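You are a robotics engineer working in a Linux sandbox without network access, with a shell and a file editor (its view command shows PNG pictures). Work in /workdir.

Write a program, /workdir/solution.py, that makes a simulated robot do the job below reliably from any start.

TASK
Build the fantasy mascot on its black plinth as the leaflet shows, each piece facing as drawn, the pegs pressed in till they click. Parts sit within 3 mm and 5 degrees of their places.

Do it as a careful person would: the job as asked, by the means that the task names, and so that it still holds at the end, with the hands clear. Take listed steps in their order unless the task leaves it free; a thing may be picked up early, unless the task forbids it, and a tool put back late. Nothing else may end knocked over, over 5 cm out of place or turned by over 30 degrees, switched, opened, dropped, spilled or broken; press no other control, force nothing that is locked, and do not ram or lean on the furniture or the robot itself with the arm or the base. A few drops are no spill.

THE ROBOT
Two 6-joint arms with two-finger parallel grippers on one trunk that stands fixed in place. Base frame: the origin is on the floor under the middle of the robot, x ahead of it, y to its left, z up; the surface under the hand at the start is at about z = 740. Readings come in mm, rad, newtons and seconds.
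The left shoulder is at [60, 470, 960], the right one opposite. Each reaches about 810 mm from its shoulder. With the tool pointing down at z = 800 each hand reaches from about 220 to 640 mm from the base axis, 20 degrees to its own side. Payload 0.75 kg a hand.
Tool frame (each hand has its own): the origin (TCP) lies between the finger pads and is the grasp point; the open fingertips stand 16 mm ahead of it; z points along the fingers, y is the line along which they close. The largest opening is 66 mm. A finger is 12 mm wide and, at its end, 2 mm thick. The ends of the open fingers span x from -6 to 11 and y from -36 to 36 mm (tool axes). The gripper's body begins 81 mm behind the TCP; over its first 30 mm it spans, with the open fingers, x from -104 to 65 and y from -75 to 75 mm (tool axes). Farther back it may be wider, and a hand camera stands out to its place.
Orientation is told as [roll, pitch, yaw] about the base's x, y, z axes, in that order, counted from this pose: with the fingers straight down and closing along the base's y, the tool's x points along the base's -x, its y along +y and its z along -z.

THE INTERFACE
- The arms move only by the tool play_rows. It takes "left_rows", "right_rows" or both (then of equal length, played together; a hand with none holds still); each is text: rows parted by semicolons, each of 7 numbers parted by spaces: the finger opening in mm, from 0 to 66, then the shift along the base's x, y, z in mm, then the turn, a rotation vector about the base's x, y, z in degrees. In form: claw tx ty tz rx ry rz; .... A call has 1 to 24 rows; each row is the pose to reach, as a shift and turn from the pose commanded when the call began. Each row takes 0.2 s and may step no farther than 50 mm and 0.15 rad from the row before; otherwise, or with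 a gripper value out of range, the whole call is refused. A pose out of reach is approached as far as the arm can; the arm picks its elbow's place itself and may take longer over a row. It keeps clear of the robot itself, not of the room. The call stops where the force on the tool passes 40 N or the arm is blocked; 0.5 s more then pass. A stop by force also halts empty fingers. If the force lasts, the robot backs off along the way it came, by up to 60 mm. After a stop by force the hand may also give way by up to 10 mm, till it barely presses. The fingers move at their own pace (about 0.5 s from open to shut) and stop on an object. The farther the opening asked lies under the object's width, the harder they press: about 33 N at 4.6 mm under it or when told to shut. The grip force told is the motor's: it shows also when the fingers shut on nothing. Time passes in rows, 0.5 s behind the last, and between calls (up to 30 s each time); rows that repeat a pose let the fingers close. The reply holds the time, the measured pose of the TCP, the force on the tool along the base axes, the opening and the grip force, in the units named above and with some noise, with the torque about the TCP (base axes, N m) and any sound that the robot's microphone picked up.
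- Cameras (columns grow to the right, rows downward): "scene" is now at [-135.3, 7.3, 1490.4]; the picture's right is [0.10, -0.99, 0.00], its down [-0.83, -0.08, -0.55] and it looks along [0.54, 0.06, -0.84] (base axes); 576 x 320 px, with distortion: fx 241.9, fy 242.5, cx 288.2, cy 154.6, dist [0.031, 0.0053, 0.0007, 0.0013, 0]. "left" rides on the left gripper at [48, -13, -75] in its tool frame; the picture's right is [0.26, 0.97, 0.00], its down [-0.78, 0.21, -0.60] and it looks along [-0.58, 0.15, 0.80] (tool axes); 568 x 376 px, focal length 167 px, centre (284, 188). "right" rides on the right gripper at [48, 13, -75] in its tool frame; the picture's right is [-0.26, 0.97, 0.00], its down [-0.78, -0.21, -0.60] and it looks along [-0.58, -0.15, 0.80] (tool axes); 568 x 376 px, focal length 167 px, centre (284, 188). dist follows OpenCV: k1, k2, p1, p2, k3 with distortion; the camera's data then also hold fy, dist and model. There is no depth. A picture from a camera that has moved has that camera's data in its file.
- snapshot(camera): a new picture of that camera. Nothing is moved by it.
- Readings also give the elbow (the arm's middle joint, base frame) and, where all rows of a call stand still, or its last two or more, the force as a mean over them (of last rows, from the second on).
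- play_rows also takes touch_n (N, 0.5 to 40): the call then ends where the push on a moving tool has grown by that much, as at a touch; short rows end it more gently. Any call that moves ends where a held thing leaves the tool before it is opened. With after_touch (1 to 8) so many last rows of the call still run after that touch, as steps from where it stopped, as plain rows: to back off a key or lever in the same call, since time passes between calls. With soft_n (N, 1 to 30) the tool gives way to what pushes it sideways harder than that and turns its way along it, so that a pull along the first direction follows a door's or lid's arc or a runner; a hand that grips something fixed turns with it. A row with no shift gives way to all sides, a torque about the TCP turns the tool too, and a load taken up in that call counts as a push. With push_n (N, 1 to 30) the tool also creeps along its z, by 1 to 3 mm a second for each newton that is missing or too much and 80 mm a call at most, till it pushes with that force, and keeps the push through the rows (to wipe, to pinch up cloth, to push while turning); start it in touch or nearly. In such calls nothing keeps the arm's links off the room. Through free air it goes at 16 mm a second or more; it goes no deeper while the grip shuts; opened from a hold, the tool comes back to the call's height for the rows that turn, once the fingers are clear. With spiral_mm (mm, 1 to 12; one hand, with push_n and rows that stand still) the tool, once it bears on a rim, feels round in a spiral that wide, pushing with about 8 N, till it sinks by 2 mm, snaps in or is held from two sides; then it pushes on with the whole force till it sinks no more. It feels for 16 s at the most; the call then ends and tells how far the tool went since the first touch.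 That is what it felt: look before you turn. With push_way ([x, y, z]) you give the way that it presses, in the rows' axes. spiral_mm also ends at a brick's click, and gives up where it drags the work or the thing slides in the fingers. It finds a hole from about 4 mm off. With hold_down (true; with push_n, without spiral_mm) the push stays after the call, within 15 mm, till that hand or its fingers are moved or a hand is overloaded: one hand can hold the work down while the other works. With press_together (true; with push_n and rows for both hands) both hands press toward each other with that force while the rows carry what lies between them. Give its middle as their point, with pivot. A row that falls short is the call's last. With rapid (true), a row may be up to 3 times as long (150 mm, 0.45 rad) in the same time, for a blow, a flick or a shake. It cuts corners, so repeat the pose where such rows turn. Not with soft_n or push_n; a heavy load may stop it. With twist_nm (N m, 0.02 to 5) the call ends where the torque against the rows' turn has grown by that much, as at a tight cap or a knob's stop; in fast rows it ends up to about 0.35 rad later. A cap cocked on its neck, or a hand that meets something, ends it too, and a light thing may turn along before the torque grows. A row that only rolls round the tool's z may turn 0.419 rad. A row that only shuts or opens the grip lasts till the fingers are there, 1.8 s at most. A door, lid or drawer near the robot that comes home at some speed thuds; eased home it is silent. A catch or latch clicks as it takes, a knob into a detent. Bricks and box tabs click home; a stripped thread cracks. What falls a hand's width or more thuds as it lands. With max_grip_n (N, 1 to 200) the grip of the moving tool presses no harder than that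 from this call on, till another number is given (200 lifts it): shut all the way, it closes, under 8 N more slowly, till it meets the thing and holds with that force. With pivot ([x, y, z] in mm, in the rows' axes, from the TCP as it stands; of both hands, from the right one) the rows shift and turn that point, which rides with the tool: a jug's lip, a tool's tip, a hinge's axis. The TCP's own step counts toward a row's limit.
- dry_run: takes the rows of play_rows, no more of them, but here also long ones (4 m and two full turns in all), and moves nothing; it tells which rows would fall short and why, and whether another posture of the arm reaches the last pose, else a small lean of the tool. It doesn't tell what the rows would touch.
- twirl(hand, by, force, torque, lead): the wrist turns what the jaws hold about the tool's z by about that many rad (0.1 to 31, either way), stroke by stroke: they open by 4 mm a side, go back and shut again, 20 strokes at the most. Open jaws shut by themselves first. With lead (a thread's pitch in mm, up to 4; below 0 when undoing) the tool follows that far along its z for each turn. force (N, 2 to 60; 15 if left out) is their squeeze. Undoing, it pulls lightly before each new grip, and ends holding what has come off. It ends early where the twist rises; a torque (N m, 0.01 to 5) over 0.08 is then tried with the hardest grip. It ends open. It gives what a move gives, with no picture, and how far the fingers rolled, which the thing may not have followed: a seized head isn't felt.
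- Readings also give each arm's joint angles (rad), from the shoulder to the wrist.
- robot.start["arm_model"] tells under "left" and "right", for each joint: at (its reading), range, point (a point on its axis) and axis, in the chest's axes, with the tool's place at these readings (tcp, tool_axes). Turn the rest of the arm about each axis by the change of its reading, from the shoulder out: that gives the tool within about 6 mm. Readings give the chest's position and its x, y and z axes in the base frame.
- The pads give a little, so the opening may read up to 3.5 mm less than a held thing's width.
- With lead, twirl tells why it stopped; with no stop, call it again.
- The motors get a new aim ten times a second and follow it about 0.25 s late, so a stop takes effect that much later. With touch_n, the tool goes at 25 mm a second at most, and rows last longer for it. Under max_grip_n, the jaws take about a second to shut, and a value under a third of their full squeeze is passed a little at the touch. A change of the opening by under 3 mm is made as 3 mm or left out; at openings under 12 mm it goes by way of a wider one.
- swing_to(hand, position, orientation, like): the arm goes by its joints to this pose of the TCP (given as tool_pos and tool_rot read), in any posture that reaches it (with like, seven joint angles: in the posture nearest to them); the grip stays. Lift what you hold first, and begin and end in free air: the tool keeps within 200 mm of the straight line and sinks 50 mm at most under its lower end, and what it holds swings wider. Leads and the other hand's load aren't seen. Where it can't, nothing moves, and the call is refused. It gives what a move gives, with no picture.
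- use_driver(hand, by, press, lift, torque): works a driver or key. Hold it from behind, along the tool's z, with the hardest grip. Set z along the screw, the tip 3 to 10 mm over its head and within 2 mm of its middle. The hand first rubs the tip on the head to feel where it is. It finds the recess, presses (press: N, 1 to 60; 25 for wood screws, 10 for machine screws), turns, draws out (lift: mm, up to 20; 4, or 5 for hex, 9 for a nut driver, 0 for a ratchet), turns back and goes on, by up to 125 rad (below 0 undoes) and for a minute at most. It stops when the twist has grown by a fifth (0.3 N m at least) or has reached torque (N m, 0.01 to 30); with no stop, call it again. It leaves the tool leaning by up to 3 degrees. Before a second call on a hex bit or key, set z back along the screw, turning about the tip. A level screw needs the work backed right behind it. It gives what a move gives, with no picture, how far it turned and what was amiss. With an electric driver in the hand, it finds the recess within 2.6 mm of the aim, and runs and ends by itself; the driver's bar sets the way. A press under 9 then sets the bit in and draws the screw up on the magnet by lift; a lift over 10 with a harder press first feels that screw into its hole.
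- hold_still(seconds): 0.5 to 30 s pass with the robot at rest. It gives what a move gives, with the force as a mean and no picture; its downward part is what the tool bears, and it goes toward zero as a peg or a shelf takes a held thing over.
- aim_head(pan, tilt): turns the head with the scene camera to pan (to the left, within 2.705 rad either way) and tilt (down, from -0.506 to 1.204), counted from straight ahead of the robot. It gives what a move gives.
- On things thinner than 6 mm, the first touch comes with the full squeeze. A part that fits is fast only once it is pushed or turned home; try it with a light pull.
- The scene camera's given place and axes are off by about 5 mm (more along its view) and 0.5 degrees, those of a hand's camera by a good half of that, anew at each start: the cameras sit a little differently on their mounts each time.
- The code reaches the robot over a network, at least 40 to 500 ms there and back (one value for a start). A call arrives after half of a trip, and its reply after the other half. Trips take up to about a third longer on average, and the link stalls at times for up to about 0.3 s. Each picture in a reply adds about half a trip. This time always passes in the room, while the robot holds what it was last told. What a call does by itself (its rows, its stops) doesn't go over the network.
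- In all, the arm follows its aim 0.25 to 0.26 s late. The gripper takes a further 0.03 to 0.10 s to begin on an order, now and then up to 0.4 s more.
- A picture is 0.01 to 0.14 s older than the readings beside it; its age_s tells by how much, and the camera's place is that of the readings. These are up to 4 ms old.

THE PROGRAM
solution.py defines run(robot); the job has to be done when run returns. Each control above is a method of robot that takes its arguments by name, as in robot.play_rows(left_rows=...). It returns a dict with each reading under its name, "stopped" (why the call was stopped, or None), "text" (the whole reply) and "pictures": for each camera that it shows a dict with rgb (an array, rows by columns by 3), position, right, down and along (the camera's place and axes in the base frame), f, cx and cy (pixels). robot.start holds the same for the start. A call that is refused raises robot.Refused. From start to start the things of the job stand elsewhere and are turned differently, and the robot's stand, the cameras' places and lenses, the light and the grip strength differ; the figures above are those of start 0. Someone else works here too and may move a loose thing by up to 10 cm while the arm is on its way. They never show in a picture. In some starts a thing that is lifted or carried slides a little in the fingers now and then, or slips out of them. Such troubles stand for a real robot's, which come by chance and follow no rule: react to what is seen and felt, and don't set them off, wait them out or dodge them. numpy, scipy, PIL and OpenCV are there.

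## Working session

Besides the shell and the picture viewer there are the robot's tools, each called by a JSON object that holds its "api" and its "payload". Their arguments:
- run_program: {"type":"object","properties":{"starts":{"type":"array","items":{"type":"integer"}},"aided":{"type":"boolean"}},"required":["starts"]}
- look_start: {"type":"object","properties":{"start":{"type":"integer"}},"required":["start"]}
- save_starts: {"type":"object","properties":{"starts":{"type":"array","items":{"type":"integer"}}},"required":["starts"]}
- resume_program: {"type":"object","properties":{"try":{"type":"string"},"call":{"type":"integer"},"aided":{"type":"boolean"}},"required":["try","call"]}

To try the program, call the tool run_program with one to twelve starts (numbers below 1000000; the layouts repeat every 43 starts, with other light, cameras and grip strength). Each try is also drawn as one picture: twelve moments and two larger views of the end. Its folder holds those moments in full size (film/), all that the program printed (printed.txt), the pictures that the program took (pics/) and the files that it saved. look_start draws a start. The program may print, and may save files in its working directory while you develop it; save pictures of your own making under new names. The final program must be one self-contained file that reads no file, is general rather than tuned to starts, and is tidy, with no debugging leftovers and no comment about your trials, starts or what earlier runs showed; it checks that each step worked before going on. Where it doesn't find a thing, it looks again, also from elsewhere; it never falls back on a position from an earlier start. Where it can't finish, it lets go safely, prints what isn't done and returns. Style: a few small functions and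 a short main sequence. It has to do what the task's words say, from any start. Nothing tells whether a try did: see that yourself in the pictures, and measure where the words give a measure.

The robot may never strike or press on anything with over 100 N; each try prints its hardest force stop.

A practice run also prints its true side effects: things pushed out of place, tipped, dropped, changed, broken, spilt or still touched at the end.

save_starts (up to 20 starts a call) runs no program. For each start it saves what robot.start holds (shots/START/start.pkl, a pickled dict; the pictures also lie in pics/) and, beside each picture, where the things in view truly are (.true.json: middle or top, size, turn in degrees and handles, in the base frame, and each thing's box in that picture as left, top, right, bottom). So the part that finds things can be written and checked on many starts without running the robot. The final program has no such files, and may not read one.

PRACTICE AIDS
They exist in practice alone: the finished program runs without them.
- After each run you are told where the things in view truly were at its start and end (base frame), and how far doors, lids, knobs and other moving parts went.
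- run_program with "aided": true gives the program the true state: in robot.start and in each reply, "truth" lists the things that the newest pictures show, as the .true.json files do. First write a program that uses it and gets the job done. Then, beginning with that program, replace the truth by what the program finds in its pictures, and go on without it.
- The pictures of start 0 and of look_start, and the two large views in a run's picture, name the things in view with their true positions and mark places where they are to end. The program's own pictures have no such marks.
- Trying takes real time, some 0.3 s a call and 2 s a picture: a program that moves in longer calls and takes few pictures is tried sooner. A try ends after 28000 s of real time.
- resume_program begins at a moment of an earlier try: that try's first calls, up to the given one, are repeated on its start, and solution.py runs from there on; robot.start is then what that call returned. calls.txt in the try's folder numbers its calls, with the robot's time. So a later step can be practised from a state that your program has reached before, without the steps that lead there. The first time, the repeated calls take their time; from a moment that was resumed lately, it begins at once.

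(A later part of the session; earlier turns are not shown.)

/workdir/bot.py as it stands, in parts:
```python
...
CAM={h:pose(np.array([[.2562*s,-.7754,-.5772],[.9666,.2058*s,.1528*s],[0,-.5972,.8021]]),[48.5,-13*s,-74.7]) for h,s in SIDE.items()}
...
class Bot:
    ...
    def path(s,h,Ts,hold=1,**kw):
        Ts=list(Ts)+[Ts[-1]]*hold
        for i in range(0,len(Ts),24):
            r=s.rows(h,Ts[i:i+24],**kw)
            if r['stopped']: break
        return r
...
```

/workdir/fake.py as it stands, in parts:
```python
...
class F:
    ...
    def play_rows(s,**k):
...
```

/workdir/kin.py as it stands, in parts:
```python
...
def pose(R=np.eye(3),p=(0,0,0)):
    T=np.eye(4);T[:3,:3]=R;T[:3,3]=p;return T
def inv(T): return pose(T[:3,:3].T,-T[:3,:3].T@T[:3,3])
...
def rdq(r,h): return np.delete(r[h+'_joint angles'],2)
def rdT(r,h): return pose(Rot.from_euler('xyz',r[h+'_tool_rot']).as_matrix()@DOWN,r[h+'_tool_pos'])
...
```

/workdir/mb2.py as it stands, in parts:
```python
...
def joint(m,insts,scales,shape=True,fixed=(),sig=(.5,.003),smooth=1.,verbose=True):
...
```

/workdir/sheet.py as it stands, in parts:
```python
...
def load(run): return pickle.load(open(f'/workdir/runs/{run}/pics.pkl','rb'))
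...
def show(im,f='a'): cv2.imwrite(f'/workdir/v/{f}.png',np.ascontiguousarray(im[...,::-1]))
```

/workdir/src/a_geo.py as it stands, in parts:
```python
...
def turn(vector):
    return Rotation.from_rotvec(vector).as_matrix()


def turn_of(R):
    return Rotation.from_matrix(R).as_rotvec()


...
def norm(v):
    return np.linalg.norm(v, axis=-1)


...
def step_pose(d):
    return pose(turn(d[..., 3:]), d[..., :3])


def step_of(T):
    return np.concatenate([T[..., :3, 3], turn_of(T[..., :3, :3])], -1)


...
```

View /workdir/start0/pics/000_scene.png

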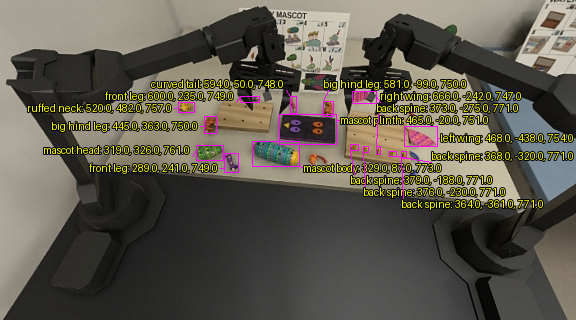

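```bash
cd /workdir; cat mb2.py | cut -c1-260; cat data.py sheet.py collect.py fake.py tru.py solution.py; ls runs runs/010_start0 runs/010_start0/pics | head -80
```

```text
# model fitting with the run-time renderer
from data import *
import copy,seed,mb
_kin=dict(globals())
F=np.float32
COLOUR=dict(purple=(90,40,150),violet=(130,80,195),pink=(220,55,140),yellow=(230,185,30),orange=(220,100,30),teal=(25,135,145),red=(180,30,30),blue=(35,60,160),green=(50,140,50),white=(220,220,205),black=(30,28,35),wood=(195,165,120),hole=(10,9,8),slate=(50,48
import os
if os.path.exists('/workdir/models/colour.pkl'): COLOUR.update(pickle.load(open('/workdir/models/colour.pkl','rb')))
PARTS={}
for f in('a_geo','c_model','d_compare'): exec(open(f'/workdir/src/{f}.py').read())
class View:
    hook=None
    def __init__(s,p):
        I,M=mb.prep(p);s.p=p;s.f=p['f'];s.centre=np.array([p['cx'],p['cy']]);s.C=p['C'];s.M=M.astype(np.uint8)
    def level(s,sc):
        I=s.p['rgb']*s.p['gain'];M=s.M.astype(F)
        if sc>1: I,M=(cv2.resize(a,None,fx=1/sc,fy=1/sc,interpolation=cv2.INTER_AREA) for a in(I,M))
        return I,np.where(shrink(M,3)>.9,1e4,0).astype(F)
def mirror(m): return dict(m,rings=np.array(m['rings'])*[[1],[-1],[1],[1],[1]])
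def getp(m): return np.r_[np.ravel(m['rings']),m['square']*10,np.ravel(m.get('pegs',[]))]
def setp(m,x):
    m=dict(m);n=np.size(m['rings']);m['rings']=x[:n].reshape(5,-1).copy();m['square']=x[n]/10
    if 'pegs' in m:
        m['pegs']=x[n+1:].reshape(-1,5).copy()
        if len(m['pegs'])>1: m['pegs'][1,0]=m['rings'][0,-1]*(abs(m['pegs'][1,0])>3)
    return m
def free(m,fixed=()):
    K=np.shape(m['rings'])[1];f=np.ones((5,K),bool)
    if not m['mirrored']: f[1]=False
    if 'floor' in m: f[[0,2],K//2]=False
    else:
        f[:3,0]=False;f[0,0]=bool(m['rings'][0,0]<-3)
        if len(m.get('pegs',[]))>1: f[2,-1]=False
    pg=np.zeros((len(m.get('pegs',[])),5),bool);pg[:,3:]=True
    if 'pegw' in fixed: pg[:,4]=False
    if 'pegs' in fixed: pg[:]=False
    return np.flatnonzero(np.r_[f.ravel(),'sec' not in fixed,pg.ravel()])
def geo(m,d,lay):
    g=globals();p,dd=g['paint'],g['decorate'];g['paint']=lambda part,v,u:np.zeros((1,1,3),F);m={k:v for k,v in m.items() if k!='holes'}
    try: return loft_cloud(m,d,*lay)[0]
    finally: g['paint']=p
def hooker(flows):
    def hook(L):
        J,r,y,x=L['J'],L['r'],L['y'],L['x']
        if flows is not None:
            S,i,w=L['extra'];h_,w_=w.shape;fl=(S@flows[i].reshape(len(i),-1)).reshape(h_,w_,-1).astype(F);k=fl.shape[2]
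            fl=np.dstack([blur(np.ascontiguousarray(fl[...,a:a+120]),1) for a in range(0,k,120)])[y,x]/(blur(np.ascontiguousarray(w),1)[y,x,None]+1e-6)
            J=np.c_[J,-(L['slope'].astype(F)@fl.reshape(len(y),3,-1)).reshape(len(J),-1)]
        return J.T@J,J.T@r,np.sqrt(np.minimum(L['error'],1).mean()),len(y)
    return hook
def size(m):
    G=skin(m,np.linspace(0,1,150)[:,None],np.linspace(0,m['repeats'],97)[None]).reshape(-1,3)
    return np.vstack([G]+[[[x+s*w/2,y+s*w/2,z1] for s in(-1,1)] for x,y,z0,z1,w in m.get('pegs',[])])
def joint(m,insts,scales,shape=True,fixed=(),sig=(.5,.003),smooth=1.,verbose=True):
    for sc in scales:
        x=getp(m);fr=free(m,fixed) if shape else np.array([],int);ns=len(fr);n=ns+6*len(insts);H=np.zeros((n,n));g=np.zeros(n);back=[];errs=[];cache={};mid=size(m).mean(0);big=np.ptp(size(m),axis=0).max()
        for a,it in enumerate(insts):
            get=mirror if it.get('mir') else (lambda mm:mm)
            for v,p in enumerate(it['views']):
                T0=inv(p.C)@it['T'];dv=it.setdefault('d',{}).get(v,np.zeros(6));Tc=T0@step_pose(dv)
                zc=max(apply(Tc,mid)[2],45);s2=sc*(2 if big/zc>1.1 and sc<2 else 1);lv=np.round(2*np.log2(zc/167*s2*.6));key=(lv,bool(it.get('mir')))
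                if key not in cache:
                    d=2**(lv/2);lay=spacing(m,d);cl=loft_cloud(get(m),d,*lay);fl=None
                    if shape:
                        fl=np.zeros(cl[0].shape+(ns,),F)
                        for j,k in enumerate(fr): y=x.copy();y[k]+=.01;fl[...,j]=(geo(get(setp(m,y)),d,lay)-cl[0])*100
                    if len(cache)>3: cache.pop(next(iter(cache)))
                    cache[key]=cl,fl
                p.hook=hooker(cache[key][1]);o=compare(p,cache[key][0],Tc,s2);p.hook=None
                if o is None: continue
                Hv,gv,e,cnt=o;errs.append(e);it.setdefault('err',{})[v]=e;Ad=adjoint(T0);Pw=Ad.T@weight(*it.get('sig',sig))@Ad;Pw/=1+dv@Pw@dv/20
                ix=np.r_[ns+6*a+np.arange(6),np.arange(ns)].astype(int);Vi=np.linalg.inv(Hv[:6,:6]+Pw);b=gv[:6]-Pw@dv
                H[np.ix_(ix,ix)]+=Hv-Hv[:,:6]@Vi@Hv[:6];g[ix]+=gv-Hv[:,:6]@Vi@b;back.append((it,v,dv,Vi,b,Hv[:6],ix))
        if shape:
            K=np.shape(m['rings'])[1];D=np.kron(np.diag([1,1,1.5,1,1]),np.diff(np.eye(K),3,axis=0));D=np.c_[D,np.zeros((len(D),len(x)-5*K))]*smooth
            H[:ns,:ns]+=D[:,fr].T@D[:,fr]+np.eye(ns)*2;g[:ns]-=D[:,fr].T@(D@x)
            if m.get('ratio'):
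                D=np.c_[np.zeros((K,3*K)),np.eye(K),-m['ratio']*np.eye(K),np.zeros((K,len(x)-5*K))]*m.get('wr',3);H[:ns,:ns]+=D[:,fr].T@D[:,fr];g[:ns]-=D[:,fr].T@(D@x)
            sz=lambda y:np.ptp(size(setp(m,y)),axis=0);s0=sz(x);Js=np.array([(sz(x+.01*np.eye(len(x))[k])-s0)*100 for k in fr]).T;ws=np.array(m.get('ws',[1,1,1]))/.15**2
            H[:ns,:ns]+=Js.T*ws@Js;g[:ns]+=Js.T*ws@(m['size']-s0)
        for a,it in enumerate(insts):
            if 't' in it:
                t=it['t']
                def ang(T):
                    dy=(np.degrees(np.arctan2(T[1,0],T[0,0]))-t['yaw']+180)%360-180
                    return np.r_[dy*np.hypot(T[0,0],T[1,0])*.7,np.degrees(T[2,:2]) if t['tilt']<3 else [np.degrees(np.arccos(T[2,2]))-t['tilt'],0]]*3
                r0=ang(it['T']);Ja=np.array([(ang(it['T']@step_pose(e*1e-3))-r0)*1e3 for e in np.eye(6)]).T;k=slice(ns+6*a,ns+6*a+6);H[k,k]+=Ja.T@Ja;g[k]-=Ja.T@r0
        d=np.linalg.solve(H+1e-3*np.eye(n),g)*1.3
        x[fr]+=np.clip(d[:ns],-2,2);m.update(setp(m,x))
        for a,it in enumerate(insts): it['T']=it['T']@step_pose(d[ns+6*a:][:6])
        for it,v,dv,Vi,b,Hx,ix in back: it['d'][v]=dv+Vi@(b-Hx@d[ix])
        if verbose: print('%d:%.3f/%.2f'%(sc,np.median(errs),np.abs(d[:ns]).max() if shape else 0),end=' ',flush=True)
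    return np.mean(errs) if errs else 9
def tc(it,v): return inv(it['views'][v].C)@it['T']@step_pose(it.get('d',{}).get(v,np.zeros(6)))
def unwrap(m,insts,h=260,w=360,raw=False):
    acc=np.zeros((h,w,3));ws=np.zeros((h,w))
    for it in insts:
        mm=mirror(m) if it.get('mir') else m
        P,N=facets(skin(mm,np.linspace(0,1,h+1)[:,None],np.linspace(0,mm['repeats'],w+1)[None]))
        for v,p in enumerate(it['views']):
            Tc=tc(it,v);X=apply(Tc,P);cs=np.maximum(-(unit(X)*(unit(N)@Tc[:3,:3].T)).sum(1)-.15,0);I,Z=p.level(1)
            uv=(X[:,:2]/np.maximum(X[:,2:],1)*p.f+p.centre-.5).reshape(h,w,2).astype(F)
            wt=((cs*100/np.maximum(X[:,2],30))**4*(X[:,2]>10)).reshape(h,w)*(cv2.remap(Z,uv[...,0],uv[...,1],0)>X[:,2].reshape(h,w)-1.5)
            acc+=cv2.remap(I,uv[...,0],uv[...,1],cv2.INTER_CUBIC)*wt[...,None];ws+=wt
    return np.clip(acc/(ws[...,None]+1e-4),0,255).astype(np.uint8)[::-1].copy()
def overlay(m,it,v,size=260):
    p=it['views'][v];mm=mirror(m) if it.get('mir') else m;p.hook=lambda L:(L['image'],L['expected']*(.5+.5*L['free'][...,None]));o=compare(p,loft_cloud(mm,.33,*spacing(mm,.33)),tc(it,v),1);p.hook=None
    if o is None: return [np.zeros((size,size,3),np.uint8)]*2
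    h,w=o[0].shape[:2];return [crop(np.clip(a,0,255).astype(np.uint8),(w/2,h/2),max(h,w)/2,size) for a in o[:2]]
def store(name,m,insts): pickle.dump((m,[{k:v for k,v in it.items() if k!='views'} for it in insts]),open(f'/workdir/models/n_{name}.pkl','wb'))
def attach(insts):
    for it in insts: it['views']=[View(p) for p in views(it['run']) if p['tag']==it['tag']]
    return insts
def fetch(name):
    m,insts=pickle.load(open(f'/workdir/models/n_{name}.pkl','rb'));return m,attach(insts)
NAMES={'front leg':'front leg','big hind leg':'hind leg','ruffed neck':'neck','curved tail':'tail','tail flame':'flame','back spine':'spine','horn':'left horn','ear':'left ear','wing':'left wing','mascot head':'head','mascot body':'body'}
from sheet import *
RUNS=['008_start0','008_start4','009_start8','009_start17']
_c={}
def views(run):
    if run not in _c:
        P=[p for p in load(run) if p['cam']!='scene' and p['tag'] and p['tag'][:4] not in('hand','open')];S=pickle.load(open(f'/workdir/runs/{run}/sfm.pkl','rb'))
        for p,C in zip(P,S['C']): p['C']=C; p['fm']=S['fm'][p['cam']]
        _c[run]=P
    return _c[run]
def truth(run,tag):
    for t in pickle.load(open(f'/workdir/runs/{run}/truth.pkl','rb')):
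        if t['name']+'@%d,%d'%tuple(t['centre'][:2])==tag: return t
def ortho(p,T,half,s):
    g=(np.arange(int(2*half*s))+.5)/s-half; X=app(T,np.dstack(np.broadcast_arrays(g[None],-g[:,None],0)))
    uv=(proj(p,X,p['C'])-.5).astype(np.float32); return cv2.remap(p['rgb'],uv[...,0],uv[...,1],cv2.INTER_CUBIC)
import pickle,sys,cv2
from kin import *
def load(run): return pickle.load(open(f'/workdir/runs/{run}/pics.pkl','rb'))
def proj(p,P,C=None):
    X=app(inv(campose(p) if C is None else C),P); return X[...,:2]/X[...,2:]*p['f']+[p['cx'],p['cy']]
def crop(im,c,r,out):
    s=out/(2*r); M=np.array([[s,0,out/2-s*c[0]],[0,s,out/2-s*c[1]]]); return cv2.warpAffine(im,M,(out,out),flags=cv2.INTER_CUBIC)
def grid(ims,n):
    ims=list(ims); ims+=[ims[0]*0]*(-len(ims)%n); return np.vstack([np.hstack(ims[i:i+n]) for i in range(0,len(ims),n)])
def show(im,f='a'): cv2.imwrite(f'/workdir/v/{f}.png',np.ascontiguousarray(im[...,::-1]))
import sys; sys.path.insert(0,'/workdir')
from bot import *
def run(robot,names=('left ear','right ear','left horn','right horn','tail flame','right wing','curved tail','ruffed neck','big hind leg','front leg','left wing'),nviews=14):
    b=Bot(robot); known={}
    def note(tr):
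        for t in tr: known[(t['name'],tuple(t['centre']))]=t
    note(robot.start['truth'])
    park={h:ik(h,pose(DOWN,[330,SIDE[h]*480,1020]),b.q(h)) for h in SIDE}
    for h in SIDE: b.joint(h,park[h])
    b.last=robot.aim_head(pan=0,tilt=0.9); note(b.snap('scene')['truth']); b.last=robot.aim_head(pan=2,tilt=-.4); b.snap('scene'); b.snap('right')
    for h in SIDE:
        for x,y in ([(330,450),(330,250),(330,50),(540,50),(560,250),(560,450)] if h=='left' else [(x,y) for x in(300,420,560) for y in(520,400,280,160,40)[::1 if x!=420 else -1]]):
            b.joint(h,ik(h,pose(rv(-.45*unit(np.cross(UP,[x-60,SIDE[h]*(y-470),0])))@DOWN,[x,SIDE[h]*y,850]),b.q(h))); note(b.snap(h,'scan')['truth'])
        b.joint(h,park[h]); b.snap(h)
    pickle.dump(list(known.values()),open('truth.pkl','wb'))
    rng=np.random.default_rng(1)
    for h in SIDE:
        seen=0
        for t in sorted(known.values(),key=lambda t:t['centre'][1]):
            c=np.array(t['centre'])
            if (c[1]>0)!=(h=='left'): continue
            if names and t['name'] not in names: continue
            if t['name']=='back spine':
                seen+=1
                if seen not in(1,3): continue
            big=max(t['size'])>150
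            cand=[]
            for k in range(4000):
                yaw=rng.uniform(-np.pi,np.pi); az=rng.uniform(0,2*np.pi); tl=rng.uniform(0,1.0)
                R=rv(tl*np.array([np.cos(az),np.sin(az),0]))@rz(yaw)@DOWN
                off=np.array([rng.uniform(15,40),0,rng.uniform(25,45)+(35 if big or 'wing' in t['name'] else 0)])
                T=pose(R,c-R@off); B=app(T,BOX)
                top=max(768,*[u['foot_top_z'][1]+8 if u['tilt']<10 else 0 for u in known.values() if np.linalg.norm(np.array(u['centre'][:2])-T[:2,3])<max(u['size'])/2+70],0)
                if B[8:,2].min()<top or B[:8,2].min()<(835 if abs(c[1]-100)<200 else 805) or (B[:,0]>690+0.2*(B[:,2]-740)+200*(np.abs(B[:,1]-50)>300)).any() or (B[:8,0].min()<180 and B[:8,2].min()<860): continue
                q=ik(h,T,park[h])
                if not ok(q,.15) or q[4]<.35 or abs(q[3])>1.5 or q[2]<.3: continue
                cand.append((q,unit((T@CAM[h])[:3,3]-c)))
            if not cand: continue
            sel=[max(cand,key=lambda a:a[1][2])]
            while len(sel)<min(nviews*(2 if big else 1),len(cand)): sel.append(min(cand,key=lambda a:max(a[1]@s[1] for s in sel)))
            first=True
            while sel:
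                i=int(np.argmin([np.abs((s[0]-b.q(h))*[3,3,3,1,1,1]).max() for s in sel])); q=sel.pop(i)[0]
                if first: b.joint(h,b.q(h)-[0,.1,0,0,0,0])
                b.joint(h,q,floor=830 if first else 790,hold=2); first=False
                b.snap(h,t['name']+'@%d,%d'%tuple(c[:2]))
        b.joint(h,b.q(h)-[0,.15,0,0,0,0]); b.joint(h,park[h],floor=840)
    b.save()
    # the hands look at each other
    for k,(op,R,p) in enumerate([(66,rx(1.57)@DOWN,[330,-20,960]),(66,rx(1.57)@rz(1.57)@DOWN,[330,-20,960]),(20,rx(1.57)@rz(-1.57)@DOWN,[330,-20,960]),(66,rx(1.57)@rz(3.0)@DOWN,[330,-20,960])]):
        b.open['right']=op; b.joint('right',ik('right',pose(R,p),b.q('right')))
        for Rl,pl in [(rz(-1.57)@ry(-.2)@DOWN,[330,30,1060]),(rz(-2.4)@ry(-.9)@DOWN,[430,50,960]),(rz(-1.57)@ry(-.9)@DOWN,[330,70,960])]:
            q=ik('left',pose(Rl,pl),b.q('left'))
            if ok(q): b.joint('left',q); b.snap('left','hand'); b.snap('right','hand')
        b.joint('left',ik('left',pose(rz(-1.57)@ry(-.5)@DOWN,[330,150,1040]),b.q('left')))
    for op in(66,55,44,33,22,11,0):
        b.open={h:op for h in SIDE}
        for h in SIDE: b.line(h,b.cmd[h],hold=4); b.snap(h,'open%d'%op)
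    b.save()
# dry offline run of a program against a trivial kinematic stand-in
import sys,pickle,runpy,os
sys.path.insert(0,'/workdir')
from kin import *
from tru import things
class F:
    def __init__(s,n):
        s.start=pickle.load(open(f'/workdir/shots/{n}/start.pkl','rb')); s.start['truth']=things(n); s.T={h:rdT(s.start,h) for h in SIDE}; s.r=dict(s.start); s.n=0; s.rows=0
    def play_rows(s,**k):
        s.n+=1
        for h in SIDE:
            if h+'_rows' in k:
                T0=s.T[h]
                for row in k[h+'_rows'].split(';'):
                    v=np.array(row.split(),float); T=pose(rv(np.radians(v[4:]))@T0[:3,:3],T0[:3,3]+v[1:4]); q=ik(h,T,rdq(s.r,h)); s.rows+=1
                    assert q is not None
                    s.r=dict(s.r); s.r[h+'_joint angles']=np.insert(q,2,0); s.r[h+'_tool_pos']=T[:3,3]; s.r[h+'_tool_rot']=Rot.from_matrix(T[:3,:3]@DOWN).as_euler('xyz'); s.T[h]=T
        return s.r
    def __getattr__(s,n): return lambda **k:s.r
f=F(int(sys.argv[1])); os.chdir('/tmp'); runpy.run_path('/workdir/solution.py')['run'](f); print(f.n,f.rows)
import json
def things(s):
    th={}
    for c in ['scene','left','right']:
        for t in json.load(open(f'shots/{s}/pics/000_{c}.true.json'))['things']:
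            th[(t['name'],tuple(t['centre']))]=t
    return list(th.values())
import sys; sys.path.insert(0,'/workdir')
from bot import *
def run(robot):
    b=Bot(robot);log=[];h='left'
    def note(tag): log.append((tag,b.cmd[h].copy(),{k:v for k,v in b.last.items() if k!='pictures'}))
    b.joint('right',ik('right',pose(DOWN,[330,-480,1020]),b.q('right')))
    b.joint(h,ik(h,pose(rz(-.8)@ry(-.7)@DOWN,[460,0,900]),b.q(h)));note('go')
    for i in range(10): b.last=robot.hold_still(seconds=.5);note('still')
    for i in range(10): b.rows(h,[b.cmd[h]]);note('zero1')
    for i in range(10): b.rows(h,[b.cmd[h]]*5);note('zero5')
    for i in range(12): b.line(h,pose(p=[0,0,15*(-1)**i])@b.cmd[h],step=3,hold=1);note('updown')
    for i in range(12): b.line(h,pose(p=[0,0,15*(-1)**i])@b.cmd[h],step=16,hold=0);note('updownfast')
    for i in range(12): b.line(h,pose(p=[0,0,15*(-1)**i])@b.cmd[h],step=16,hold=0,touch_n=10);note('touch')
    for i in range(6): p=b.snap(h);log.append(('snap',campose(p),None))
    # leaflet
    for y,z in((100,930),(0,930),(0,840),(100,840)):
        C=pose(np.array([[0,0,1.],[1,0,0],[0,1,0]]),[600,y,z]);C=C@pose(rx(-.3));T=C@inv(CAM[h]);q=ik(h,T,b.q(h))
        if ok(q) and z>900: b.joint(h,q);b.snap(h,'leaf')
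    b.open[h]=0
    for R,p in((rz(-.5)@ry(-.7)@DOWN,[330,540,790]),(rz(-.5)@ry(-.7)@rz(1.57)@DOWN,[330,540,790]),(rz(.5)@ry(-.6)@DOWN,[560,600,790])):
        b.line(h,pose(p=[0,0,80])@b.cmd[h]);b.joint(h,ik(h,pose(R,p),b.q(h)),floor=800*0);note('go')
        for i in range(40):
            r=b.line(h,pose(p=[0,0,-4])@b.cmd[h],hold=1);note('press')
            if r['stopped'] or r['left_ft_force'][2]>25: break
        for i in range(6): r=b.line(h,pose(p=[0,0,5])@b.cmd[h],hold=1);note('back')
    b.line(h,pose(p=[0,0,80])@b.cmd[h])
    pickle.dump(log,open('log.pkl','wb'));b.save()
runs:
002_start1
005_start0
006_start0
006_start1
007_start0
008_start0
008_start4
009_start17
009_start8
010_start0

runs/010_start0:
calls.txt
film
film.png
log.pkl
pics
pics.pkl
printed.txt
solution.py

runs/010_start0/pics:
000_left.json
000_left.png
000_right.json
000_right.png
000_scene.json
000_scene.png
086_left.json
086_left.png
087_left.json
087_left.png
088_left.json
088_left.png
089_left.json
089_left.png
090_left.json
090_left.png
091_left.json
091_left.png
093_left.json
093_left.png
```

```bash
cd /workdir; cat > t.py <<'E'
from sheet import *
P=load('010_start0'); p=[p for p in P if p['tag']=='leaf']
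print(len(p)); show(cv2.resize(p[0]['rgb'][:260,60:520],None,fx=3,fy=3,interpolation=cv2.INTER_CUBIC))
E
python3 t.py; cat runs/010_start0/printed.txt | head; cat shots/0/pics/000_scene.true.json | head -c 1500
```

```text
1
{"time_s": 0.0, "things": [{"name": "mascot plinth", "centre": [465.0, -20.0, 751.0], "size": [210.0, 110.0, 22.0], "yaw": -90.0, "tilt": 0, "foot_top_z": [740.0, 762.0], "box": [279, 114, 336, 144]}, {"name": "mascot body", "centre": [329.0, 87.0, 773.0], "size": [170.0, 58.0, 66.0], "yaw": 78.0, "tilt": 0, "foot_top_z": [740.0, 806.0], "box": [252, 141, 299, 166]}, {"name": "front leg", "centre": [600.0, 235.0, 749.0], "size": [32.0, 18.0, 82.0], "yaw": -2.0, "tilt": 90, "foot_top_z": [738.0, 760.0], "box": [240, 96, 259, 102]}, {"name": "front leg", "centre": [289.0, 241.0, 749.0], "size": [32.0, 18.0, 82.0], "yaw": 121.0, "tilt": 90, "foot_top_z": [738.0, 760.0], "box": [224, 153, 238, 172]}, {"name": "big hind leg", "centre": [445.0, 363.0, 750.0], "size": [43.0, 20.0, 82.0], "yaw": 91.0, "tilt": 89, "foot_top_z": [737.0, 762.0], "box": [204, 116, 216, 133]}, {"name": "big hind leg", "centre": [581.0, -99.0, 750.0], "size": [43.0, 20.0, 82.0], "yaw": -99.0, "tilt": 89, "foot_top_z": [737.0, 762.0], "box": [323, 101, 333, 116]}, {"name": "back spine", "centre": [379.0, -188.0, 771.0], "size": [18.0, 9.0, 44.0], "yaw": -95.0, "tilt": 1, "foot_top_z": [749.0, 793.0], "box": [350, 144, 358, 150]}, {"name": "back spine", "centre": [376.0, -230.0, 771.0], "size": [18.0, 9.0, 44.0], "yaw": 85.0, "tilt": 1, "foot_top_z": [749.0, 793.0], "box": [363, 146, 368, 152]}, {"name": "back spine", "centre": [373.0, -275.0, 771.0], "size": [18.0, 9.0, 44.0], "yaw": -5.0, "tilt": 1, "foot_
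```

View /workdir/v/a.png

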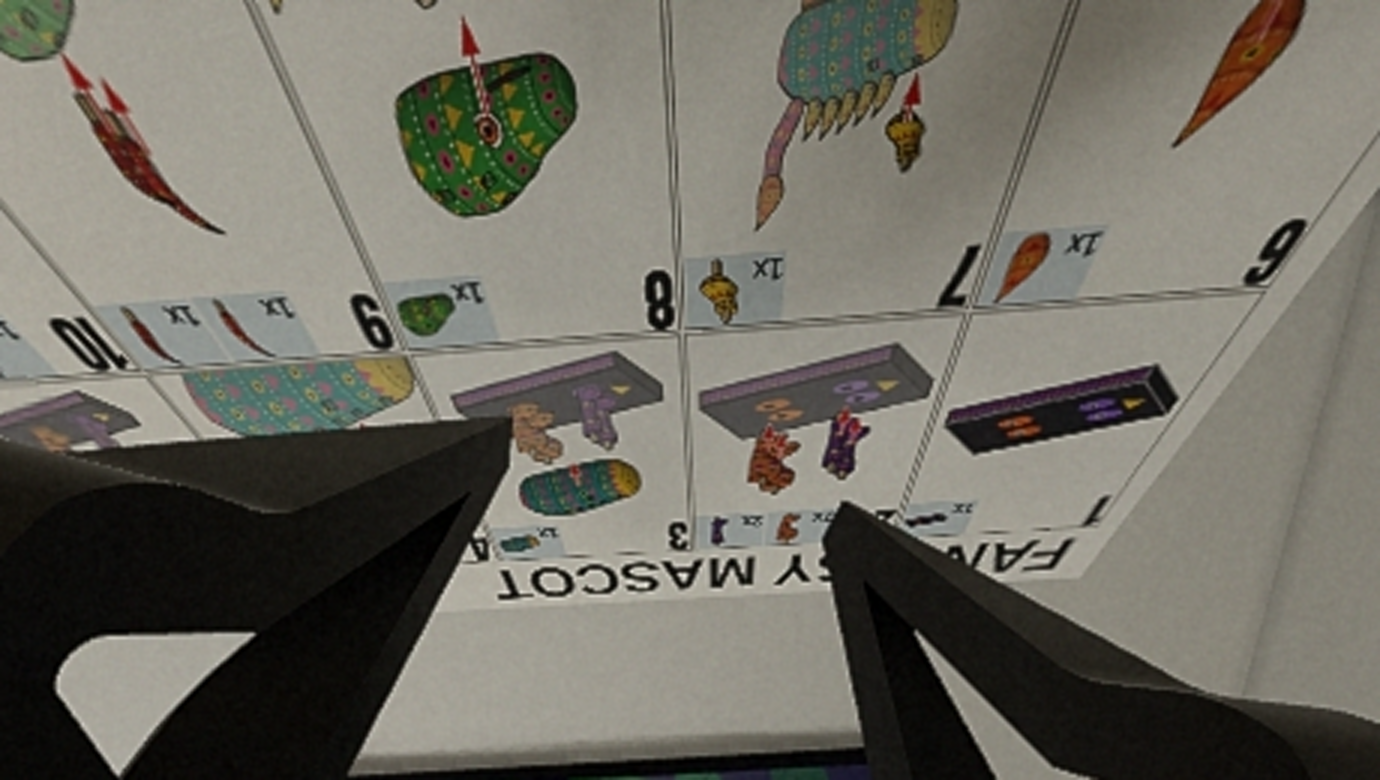

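```bash
cd /workdir
cat > src/e_kin.py <<'E'
# ---------------------------------------------------------------- the arms' kinematics

SIDES = {'left': 1, 'right': -1}
UPPER, FOREARM, HAND = np.array([59.55, 0, 300]), 300., 199.7
LOWEST = np.array([-2.9, -1.6, .42, -2.85, .28, -2.9])
HIGHEST = np.array([2.9, 1.1, 2.75, 2.85, 1.95, 2.9])


def spin(axis, angle):
    angle = np.asarray(angle, float)
    i, j = (axis + 1) % 3, (axis + 2) % 3
    R = np.zeros(angle.shape + (3, 3))
    R[..., axis, axis] = 1
    R[..., i, i] = R[..., j, j] = np.cos(angle)
    R[..., j, i], R[..., i, j] = np.sin(angle), -np.sin(angle)
    return R


def chain(side, q):
    """The tool's pose, and a point and the axis of each joint."""
    q = np.moveaxis(q, -1, 0)
    waist = spin(2, -side * q[0])
    upper = waist @ spin(1, q[1])
    fore = upper @ spin(1, q[2])
    rolled = fore @ spin(2, -side * q[3])
    R = rolled @ spin(1, q[4]) @ spin(2, -side * q[5])
    shoulder = np.broadcast_to([60., 470. * side, 960.], R.shape[:-1])
    elbow = shoulder + upper @ UPPER
    wrist = elbow + FOREARM * fore[..., 2]
    axes = -side * waist[..., 2], waist[..., 1], waist[..., 1], -side * fore[..., 2], rolled[..., 1], -side * R[..., 2]
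    return pose(R, wrist + HAND * R[..., 2]), np.stack([shoulder, shoulder, elbow] + [wrist] * 3, -2), np.stack(axes, -2)


def jacobian(side, q, point):
    """Shift of a point that rides with the tool, and the tool's turn, for each joint."""
    _, points, axes = chain(side, q)
    return np.vstack([np.cross(axes, point - points).T, axes.T])


def joints_for(side, T):
    """Joint angles for tool poses, elbow up and wrist bent forward; NaN where out of reach."""
    x, y, z = np.moveaxis(T[..., :3, 3] - HAND * T[..., :3, 2] - [60, 470 * side, 960], -1, 0)
    upper, kink = norm(UPPER), np.arctan2(UPPER[0], UPPER[2])
    cosine = (x * x + y * y + z * z - upper ** 2 - FOREARM ** 2) / (2 * upper * FOREARM)
    bend = np.arccos(np.where(np.abs(cosine) < 1, cosine, np.nan))
    waist = np.arctan2(y, x)
    lean = np.arctan2(np.hypot(x, y), z) - np.arctan2(FOREARM * np.sin(bend), upper + FOREARM * np.cos(bend)) - kink
    M = np.swapaxes(spin(2, waist) @ spin(1, lean + bend + kink), -1, -2) @ T[..., :3, :3]
    return np.stack([-side * waist, lean, bend + kink, -side * np.arctan2(M[..., 1, 2], M[..., 0, 2]),
                     np.arccos(np.clip(M[..., 2, 2], -1, 1)), -side * np.arctan2(M[..., 2, 1], -M[..., 2, 0])], -1)


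def slack(q):
    """How far joint angles lie inside their working range."""
    return np.nan_to_num(np.minimum(q - LOWEST, HIGHEST - q).min(-1), nan=-1)
E
cat > dev.py <<'E'
import glob,pickle,sys,time,os
for _f in sorted(glob.glob(os.environ.get('SRC','/workdir/src')+'/[a-y]_*.py')): exec(compile(open(_f).read(),_f,'exec'))
def show(im,f='a'): cv2.imwrite(f'/workdir/v/{f}.png',np.ascontiguousarray(np.clip(im,0,255).astype(np.uint8)[...,::-1]))
def sheet(ims,n):
    ims=list(ims); ims+=[ims[0]*0]*(-len(ims)%n); return np.vstack([np.hstack(ims[i:i+n]) for i in range(0,len(ims),n)])
def crop(im,c,r,out):
    s=out/(2*r); M=np.array([[s,0,out/2-s*c[0]],[0,s,out/2-s*c[1]]]); return cv2.warpAffine(im,M,(out,out),flags=cv2.INTER_CUBIC)
np.set_printoptions(precision=3,suppress=True,linewidth=170)
E
cat > t.py <<'E'
from dev import *
import kin
for n in (0,1,5,9):
  s=pickle.load(open(f'shots/{n}/start.pkl','rb'))
  for h,sd in SIDES.items():
    T=kin.rdT(s,h);print(joints_for(sd,T)-kin.rdq(s,h), s[h+'_tool_pos'],s[h+'_tool_rot'],s['chest position'])
print({k:v for k,v in s['pictures']['left'].items() if k!='rgb'})
E
python3 t.py; cat runs/010_start0/calls.txt | head -5
```

```text
[ 0.    -0.002  0.002 -0.001 -0.002 -0.001] [275.0, 87.5, 1052.8] [0.014, 0.007, -0.006] [-0.0, -0.1, 959.9]
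[-0.     0.001 -0.002 -0.     0.     0.001] [319.1, -150.5, 1037.1] [-0.014, 0.011, 0.003] [-0.0, -0.1, 959.9]
[ 0.001  0.001 -0.003 -0.002  0.001  0.001] [335.4, 109.1, 1015.9] [0.014, 0.011, -0.005] [-0.0, -0.1, 960.2]
[-0.     0.001  0.001 -0.001  0.     0.002] [332.6, -117.6, 1028.7] [-0.014, 0.01, 0.003] [-0.0, -0.1, 960.2]
[ 0.    -0.001  0.    -0.001 -0.001  0.   ] [272.4, 95.6, 1056.0] [0.014, 0.009, -0.005] [-0.1, 0.1, 960.0]
[-0.001 -0.    -0.     0.    -0.001  0.001] [314.3, -161.7, 1083.7] [-0.01, 0.011, 0.003] [-0.1, 0.1, 960.0]
[ 0.    -0.001  0.002 -0.001 -0.002 -0.001] [272.5, 96.4, 1059.8] [0.014, 0.007, -0.004] [0.0, -0.2, 959.8]
[ 0.001 -0.    -0.002 -0.001  0.001  0.002] [371.7, -189.1, 1028.3] [-0.011, 0.011, 0.004] [0.0, -0.2, 959.8]
{'position': array([ 225.2,   82.9, 1134.9]), 'right': array([-0.253,  0.967,  0.015]), 'down': array([0.781, 0.195, 0.593]), 'along': array([ 0.57 ,  0.162, -0.805]), 'f': 167.1, 'cx': 284.0, 'cy': 188.0, 'age_s': 0.044}
1 2.6 s play_rows
2 5.2 s play_rows
3 6.4 s hold_still
4 7.5 s hold_still
5 8.8 s hold_still
```

```bash
cd /workdir; cat > src/f_arm.py <<'E'
# ---------------------------------------------------------------- moving the arms


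class Arm:
    """One arm. Readings and aims are the motors' angles; q, tool and camera are the calibrated ones."""

    def __init__(self, robot, name):
        self.robot, self.name, self.side = robot, name, SIDES[name]
        self.offset, self.mount = np.zeros(6), np.zeros(6)
        self.claw, self.other, self.load = 66., None, None
        self.note(robot.start)
        self.aim = self.reading

    def note(self, reply):
        angles = np.delete(reply[self.name + '_joint angles'], 2)
        R = Rotation.from_euler('xyz', reply[self.name + '_tool_rot']).as_matrix() @ DOWN
        finer = joints_for(self.side, pose(R, reply[self.name + '_tool_pos']))
        self.reading = finer if np.abs(finer - angles).max() < .03 else angles
        self.opening, self.force = reply[self.name + '_opening'], np.array(reply[self.name + '_ft_force'])

    @property
    def q(self):
        return self.reading + self.offset

    @property
    def tool(self):
        return chain(self.side, self.q)[0]

    @property
    def lens(self):
        """The camera's pose in the tool's frame."""
        R = turn([0, 0, -self.side * .259]) @ turn([0, -.640, 0]) @ turn([0, 0, np.pi / 2])
        return pose(R, [48.5, -13 * self.side, -74.7]) @ step_pose(self.mount)

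    def rows(self, aims):
        here, poses = chain(self.side, self.aim)[0], chain(self.side, aims)[0]
        turns = np.degrees(turn_of(poses[:, :3, :3] @ here[:3, :3].T))
        rows = np.c_[np.full(len(aims), self.claw), poses[:, :3, 3] - here[:3, 3], turns]
        return ';'.join(' '.join('%.3f' % value for value in row) for row in rows)

    def resync(self):
        """Commands the pose that the arm is in, so that its aim is known again."""
        T = chain(self.side, self.reading)[0]
        self.aim = self.reading
        self.note(self.robot.swing_to(hand=self.name, position=T[:3, 3].tolist(), like=np.insert(self.aim, 2, 0).tolist(),
                                      orientation=Rotation.from_matrix(T[:3, :3] @ DOWN).as_euler('xyz').tolist()))


def row_steps(side, way, pace=1.):
    """Aims along a way in joint space, one for each row."""
    fine = np.vstack([np.linspace(a, b, 40, endpoint=False) for a, b in zip(way, way[1:])] + [way[-1]])
    T = chain(side, fine)[0]
    cost = np.max([norm(np.diff(T[:, :3, 3], axis=0)) / 45, np.abs(np.diff(fine, axis=0)).max(1) / .3,
                   norm(turn_of(T[1:, :3, :3] @ np.swapaxes(T[:-1, :3, :3], 1, 2))) / .135], 0)
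    cost = np.r_[0, np.cumsum(cost / pace + 1e-9)]
    marks = np.linspace(0, cost[-1], int(cost[-1]) + 2)[1:]
    return np.stack([np.interp(marks, cost, column) for column in fine.T], 1)


def play(aims, rest=1, **options):
    """Plays a list of aims for each given arm and returns the last reply."""
    count = max(len(a) for a in aims.values()) + rest
    aims = {arm: np.array(a)[np.minimum(np.arange(count), len(a) - 1)] for arm, a in aims.items()}
    first = next(iter(aims))
    for i in range(0, count, 24):
        rows = {arm.name + '_rows': arm.rows(a[i:i + 24]) for arm, a in aims.items()}
        reply = first.robot.play_rows(**rows, **options)
        for arm in (first, first.other):
            arm.note(reply)
        for arm, a in aims.items():
            arm.aim = a[i:i + 24][-1]
        if reply['stopped']:
            break
    return reply
E
cat > solution.py <<'E'
import sys; sys.path.insert(0,'/workdir')
from dev import *
def run(robot):
    L,R=arms=[Arm(robot,n) for n in SIDES]; L.other,R.other=R,L
    log=[];pics=[]
    def go(d,tag='',pace=1,**k):
        b={a:(a.reading,a.aim) for a in d}
        r=play({a:row_steps(a.side,[a.aim,q],pace) for a,q in d.items()},**k)
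        if r['stopped']: print(tag,r['stopped'])
        for a in d: log.append((tag,a.name,*b[a],a.aim,a.reading,a.force,r['t']))
        return r
    def snap(a,tag):
        r=robot.snapshot(camera=a.name);p=dict(r['pictures'][a.name],cam=a.name,tag=tag,reading=a.reading,opening=a.opening,oreading=a.other.reading,oopening=a.other.opening);pics.append(p)
    for a in arms: a.resync(); print(a.reading-a.aim)
    def P(a,x,y,z,tilt,az,roll): return joints_for(a.side,pose(spin(2,az*a.side)@spin(1,-tilt)@DOWN@spin(2,roll*a.side),[x,y*a.side,z]))
    for y in (520,440,360,280,200,130):
        go({a:P(a,410,y,900,.25,0,-np.pi/2) for a in arms},'sv')
        for a in arms: snap(a,'sv')
    for x,y in ((250,180),(330,180),(410,180),(480,200),(500,400),(420,400),(340,400),(260,400)):
        go({a:P(a,x,y,900,.1+(x-250)/600,0,0) for a in arms},'sv')
        for a in arms: snap(a,'sv')
    robot.aim_head(pan=0,tilt=.7); pics.append(dict(robot.snapshot(camera='scene')['pictures']['scene'],cam='scene',tag='sv'))
    pickle.dump(pics,open('pics.pkl','wb'))
    rng=np.random.default_rng(0)
    for k in range(8):
        while True:
            u=rng.uniform([330,170,930,.3,-1.2,-2],[520,300,1000,1.4,.6,2]);d={a:P(a,*u) for a in arms}
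            if slack(d[L])>.1: break
        go(d,'big')
        for i in range(8): go({a:a.aim+rng.normal(size=6)*.02*(1,.4)[i%2] for a in arms},'small',rest=(0,2)[k%2])
        go({a:a.aim for a in arms},'still',rest=3)
    go({a:P(a,350,120,950,1.0,-1.57,0) for a in arms},'near')
    for a in arms: a.claw=20
    for y in (60,40,25,15,8,0,-5):
        d={L:P(L,350,y,950,1.0,-1.57,0),R:P(R,350,y,950,1.0,-1.57,1.57)}
        t=robot.dry_run(**{a.name+'_rows':a.rows(d[a][None]) for a in arms})['text']
        r=go(d,'near');print(y,t[:150],L.tool[:3,3]-R.tool[:3,3],L.force,R.force)
        if y<20:
            for a in arms: snap(a,'near')
    print(r['text'])
    go({a:P(a,350,120,950,1.0,-1.57,0) for a in arms},'near')
    pickle.dump(pics,open('pics.pkl','wb'));pickle.dump(log,open('log.pkl','wb'))
E
cat > t.py <<'E'
from dev import *
import bot
class F: start=pickle.load(open('shots/0/start.pkl','rb'))
for n in SIDES:
    a=Arm(F,n);print(step_of(inv(a.lens)@bot.CAM[n]))
    def P(a,x,y,z,tilt,az,roll): return joints_for(a.side,pose(spin(2,az*a.side)@spin(1,-tilt)@DOWN@spin(2,roll*a.side),[x,y*a.side,z]))
    print([round(float(slack(P(a,410,y,900,.25,0,-np.pi/2))),2) for y in (520,440,360,280,200,130)],[round(float(slack(P(a,x,y,900,.1+(x-250)/600,0,0))),2) for x,y in ((250,180),(330,180),(410,180),(480,200),(500,400),(420,400),(340,400),(260,400))],P(a,350,0,950,1.,-1.57,1.57))
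    print((chain(a.side,P(a,410,130,900,.25,0,-np.pi/2))[0]))
E
python3 t.py
```

```text
[ 0.  0.  0.  0. -0. -0.]
[0.45, 0.45, 0.48, 0.54, 0.48, 0.38] [0.69, 0.63, 0.56, 0.46, 0.17, 0.3, 0.36, 0.21] [0.806 0.373 1.76  1.345 0.64  2.943]
[[  0.     -0.969   0.247 410.   ]
 [ -1.     -0.      0.    130.   ]
 [  0.     -0.247  -0.969 900.   ]
 [  0.      0.      0.      1.   ]]
[ 0. -0.  0.  0.  0.  0.]
[0.45, 0.45, 0.48, 0.54, 0.48, 0.38] [0.69, 0.63, 0.56, 0.46, 0.17, 0.3, 0.36, 0.21] [0.806 0.373 1.76  1.345 0.64  2.943]
[[   0.       0.969    0.247  410.   ]
 [   1.      -0.      -0.    -130.   ]
 [   0.       0.247   -0.969  900.   ]
 [   0.       0.       0.       1.   ]]
```

```bash
cd /workdir; sed -i 's/R:P(R,350,y,950,1.0,-1.57,1.57)/R:P(R,350,y,950,1.0,-1.57,-1.57)/; s/d\[a\]\[None\]/row_steps(a.side,[a.aim,d[a]])/' solution.py
```

```text
(no output)
```

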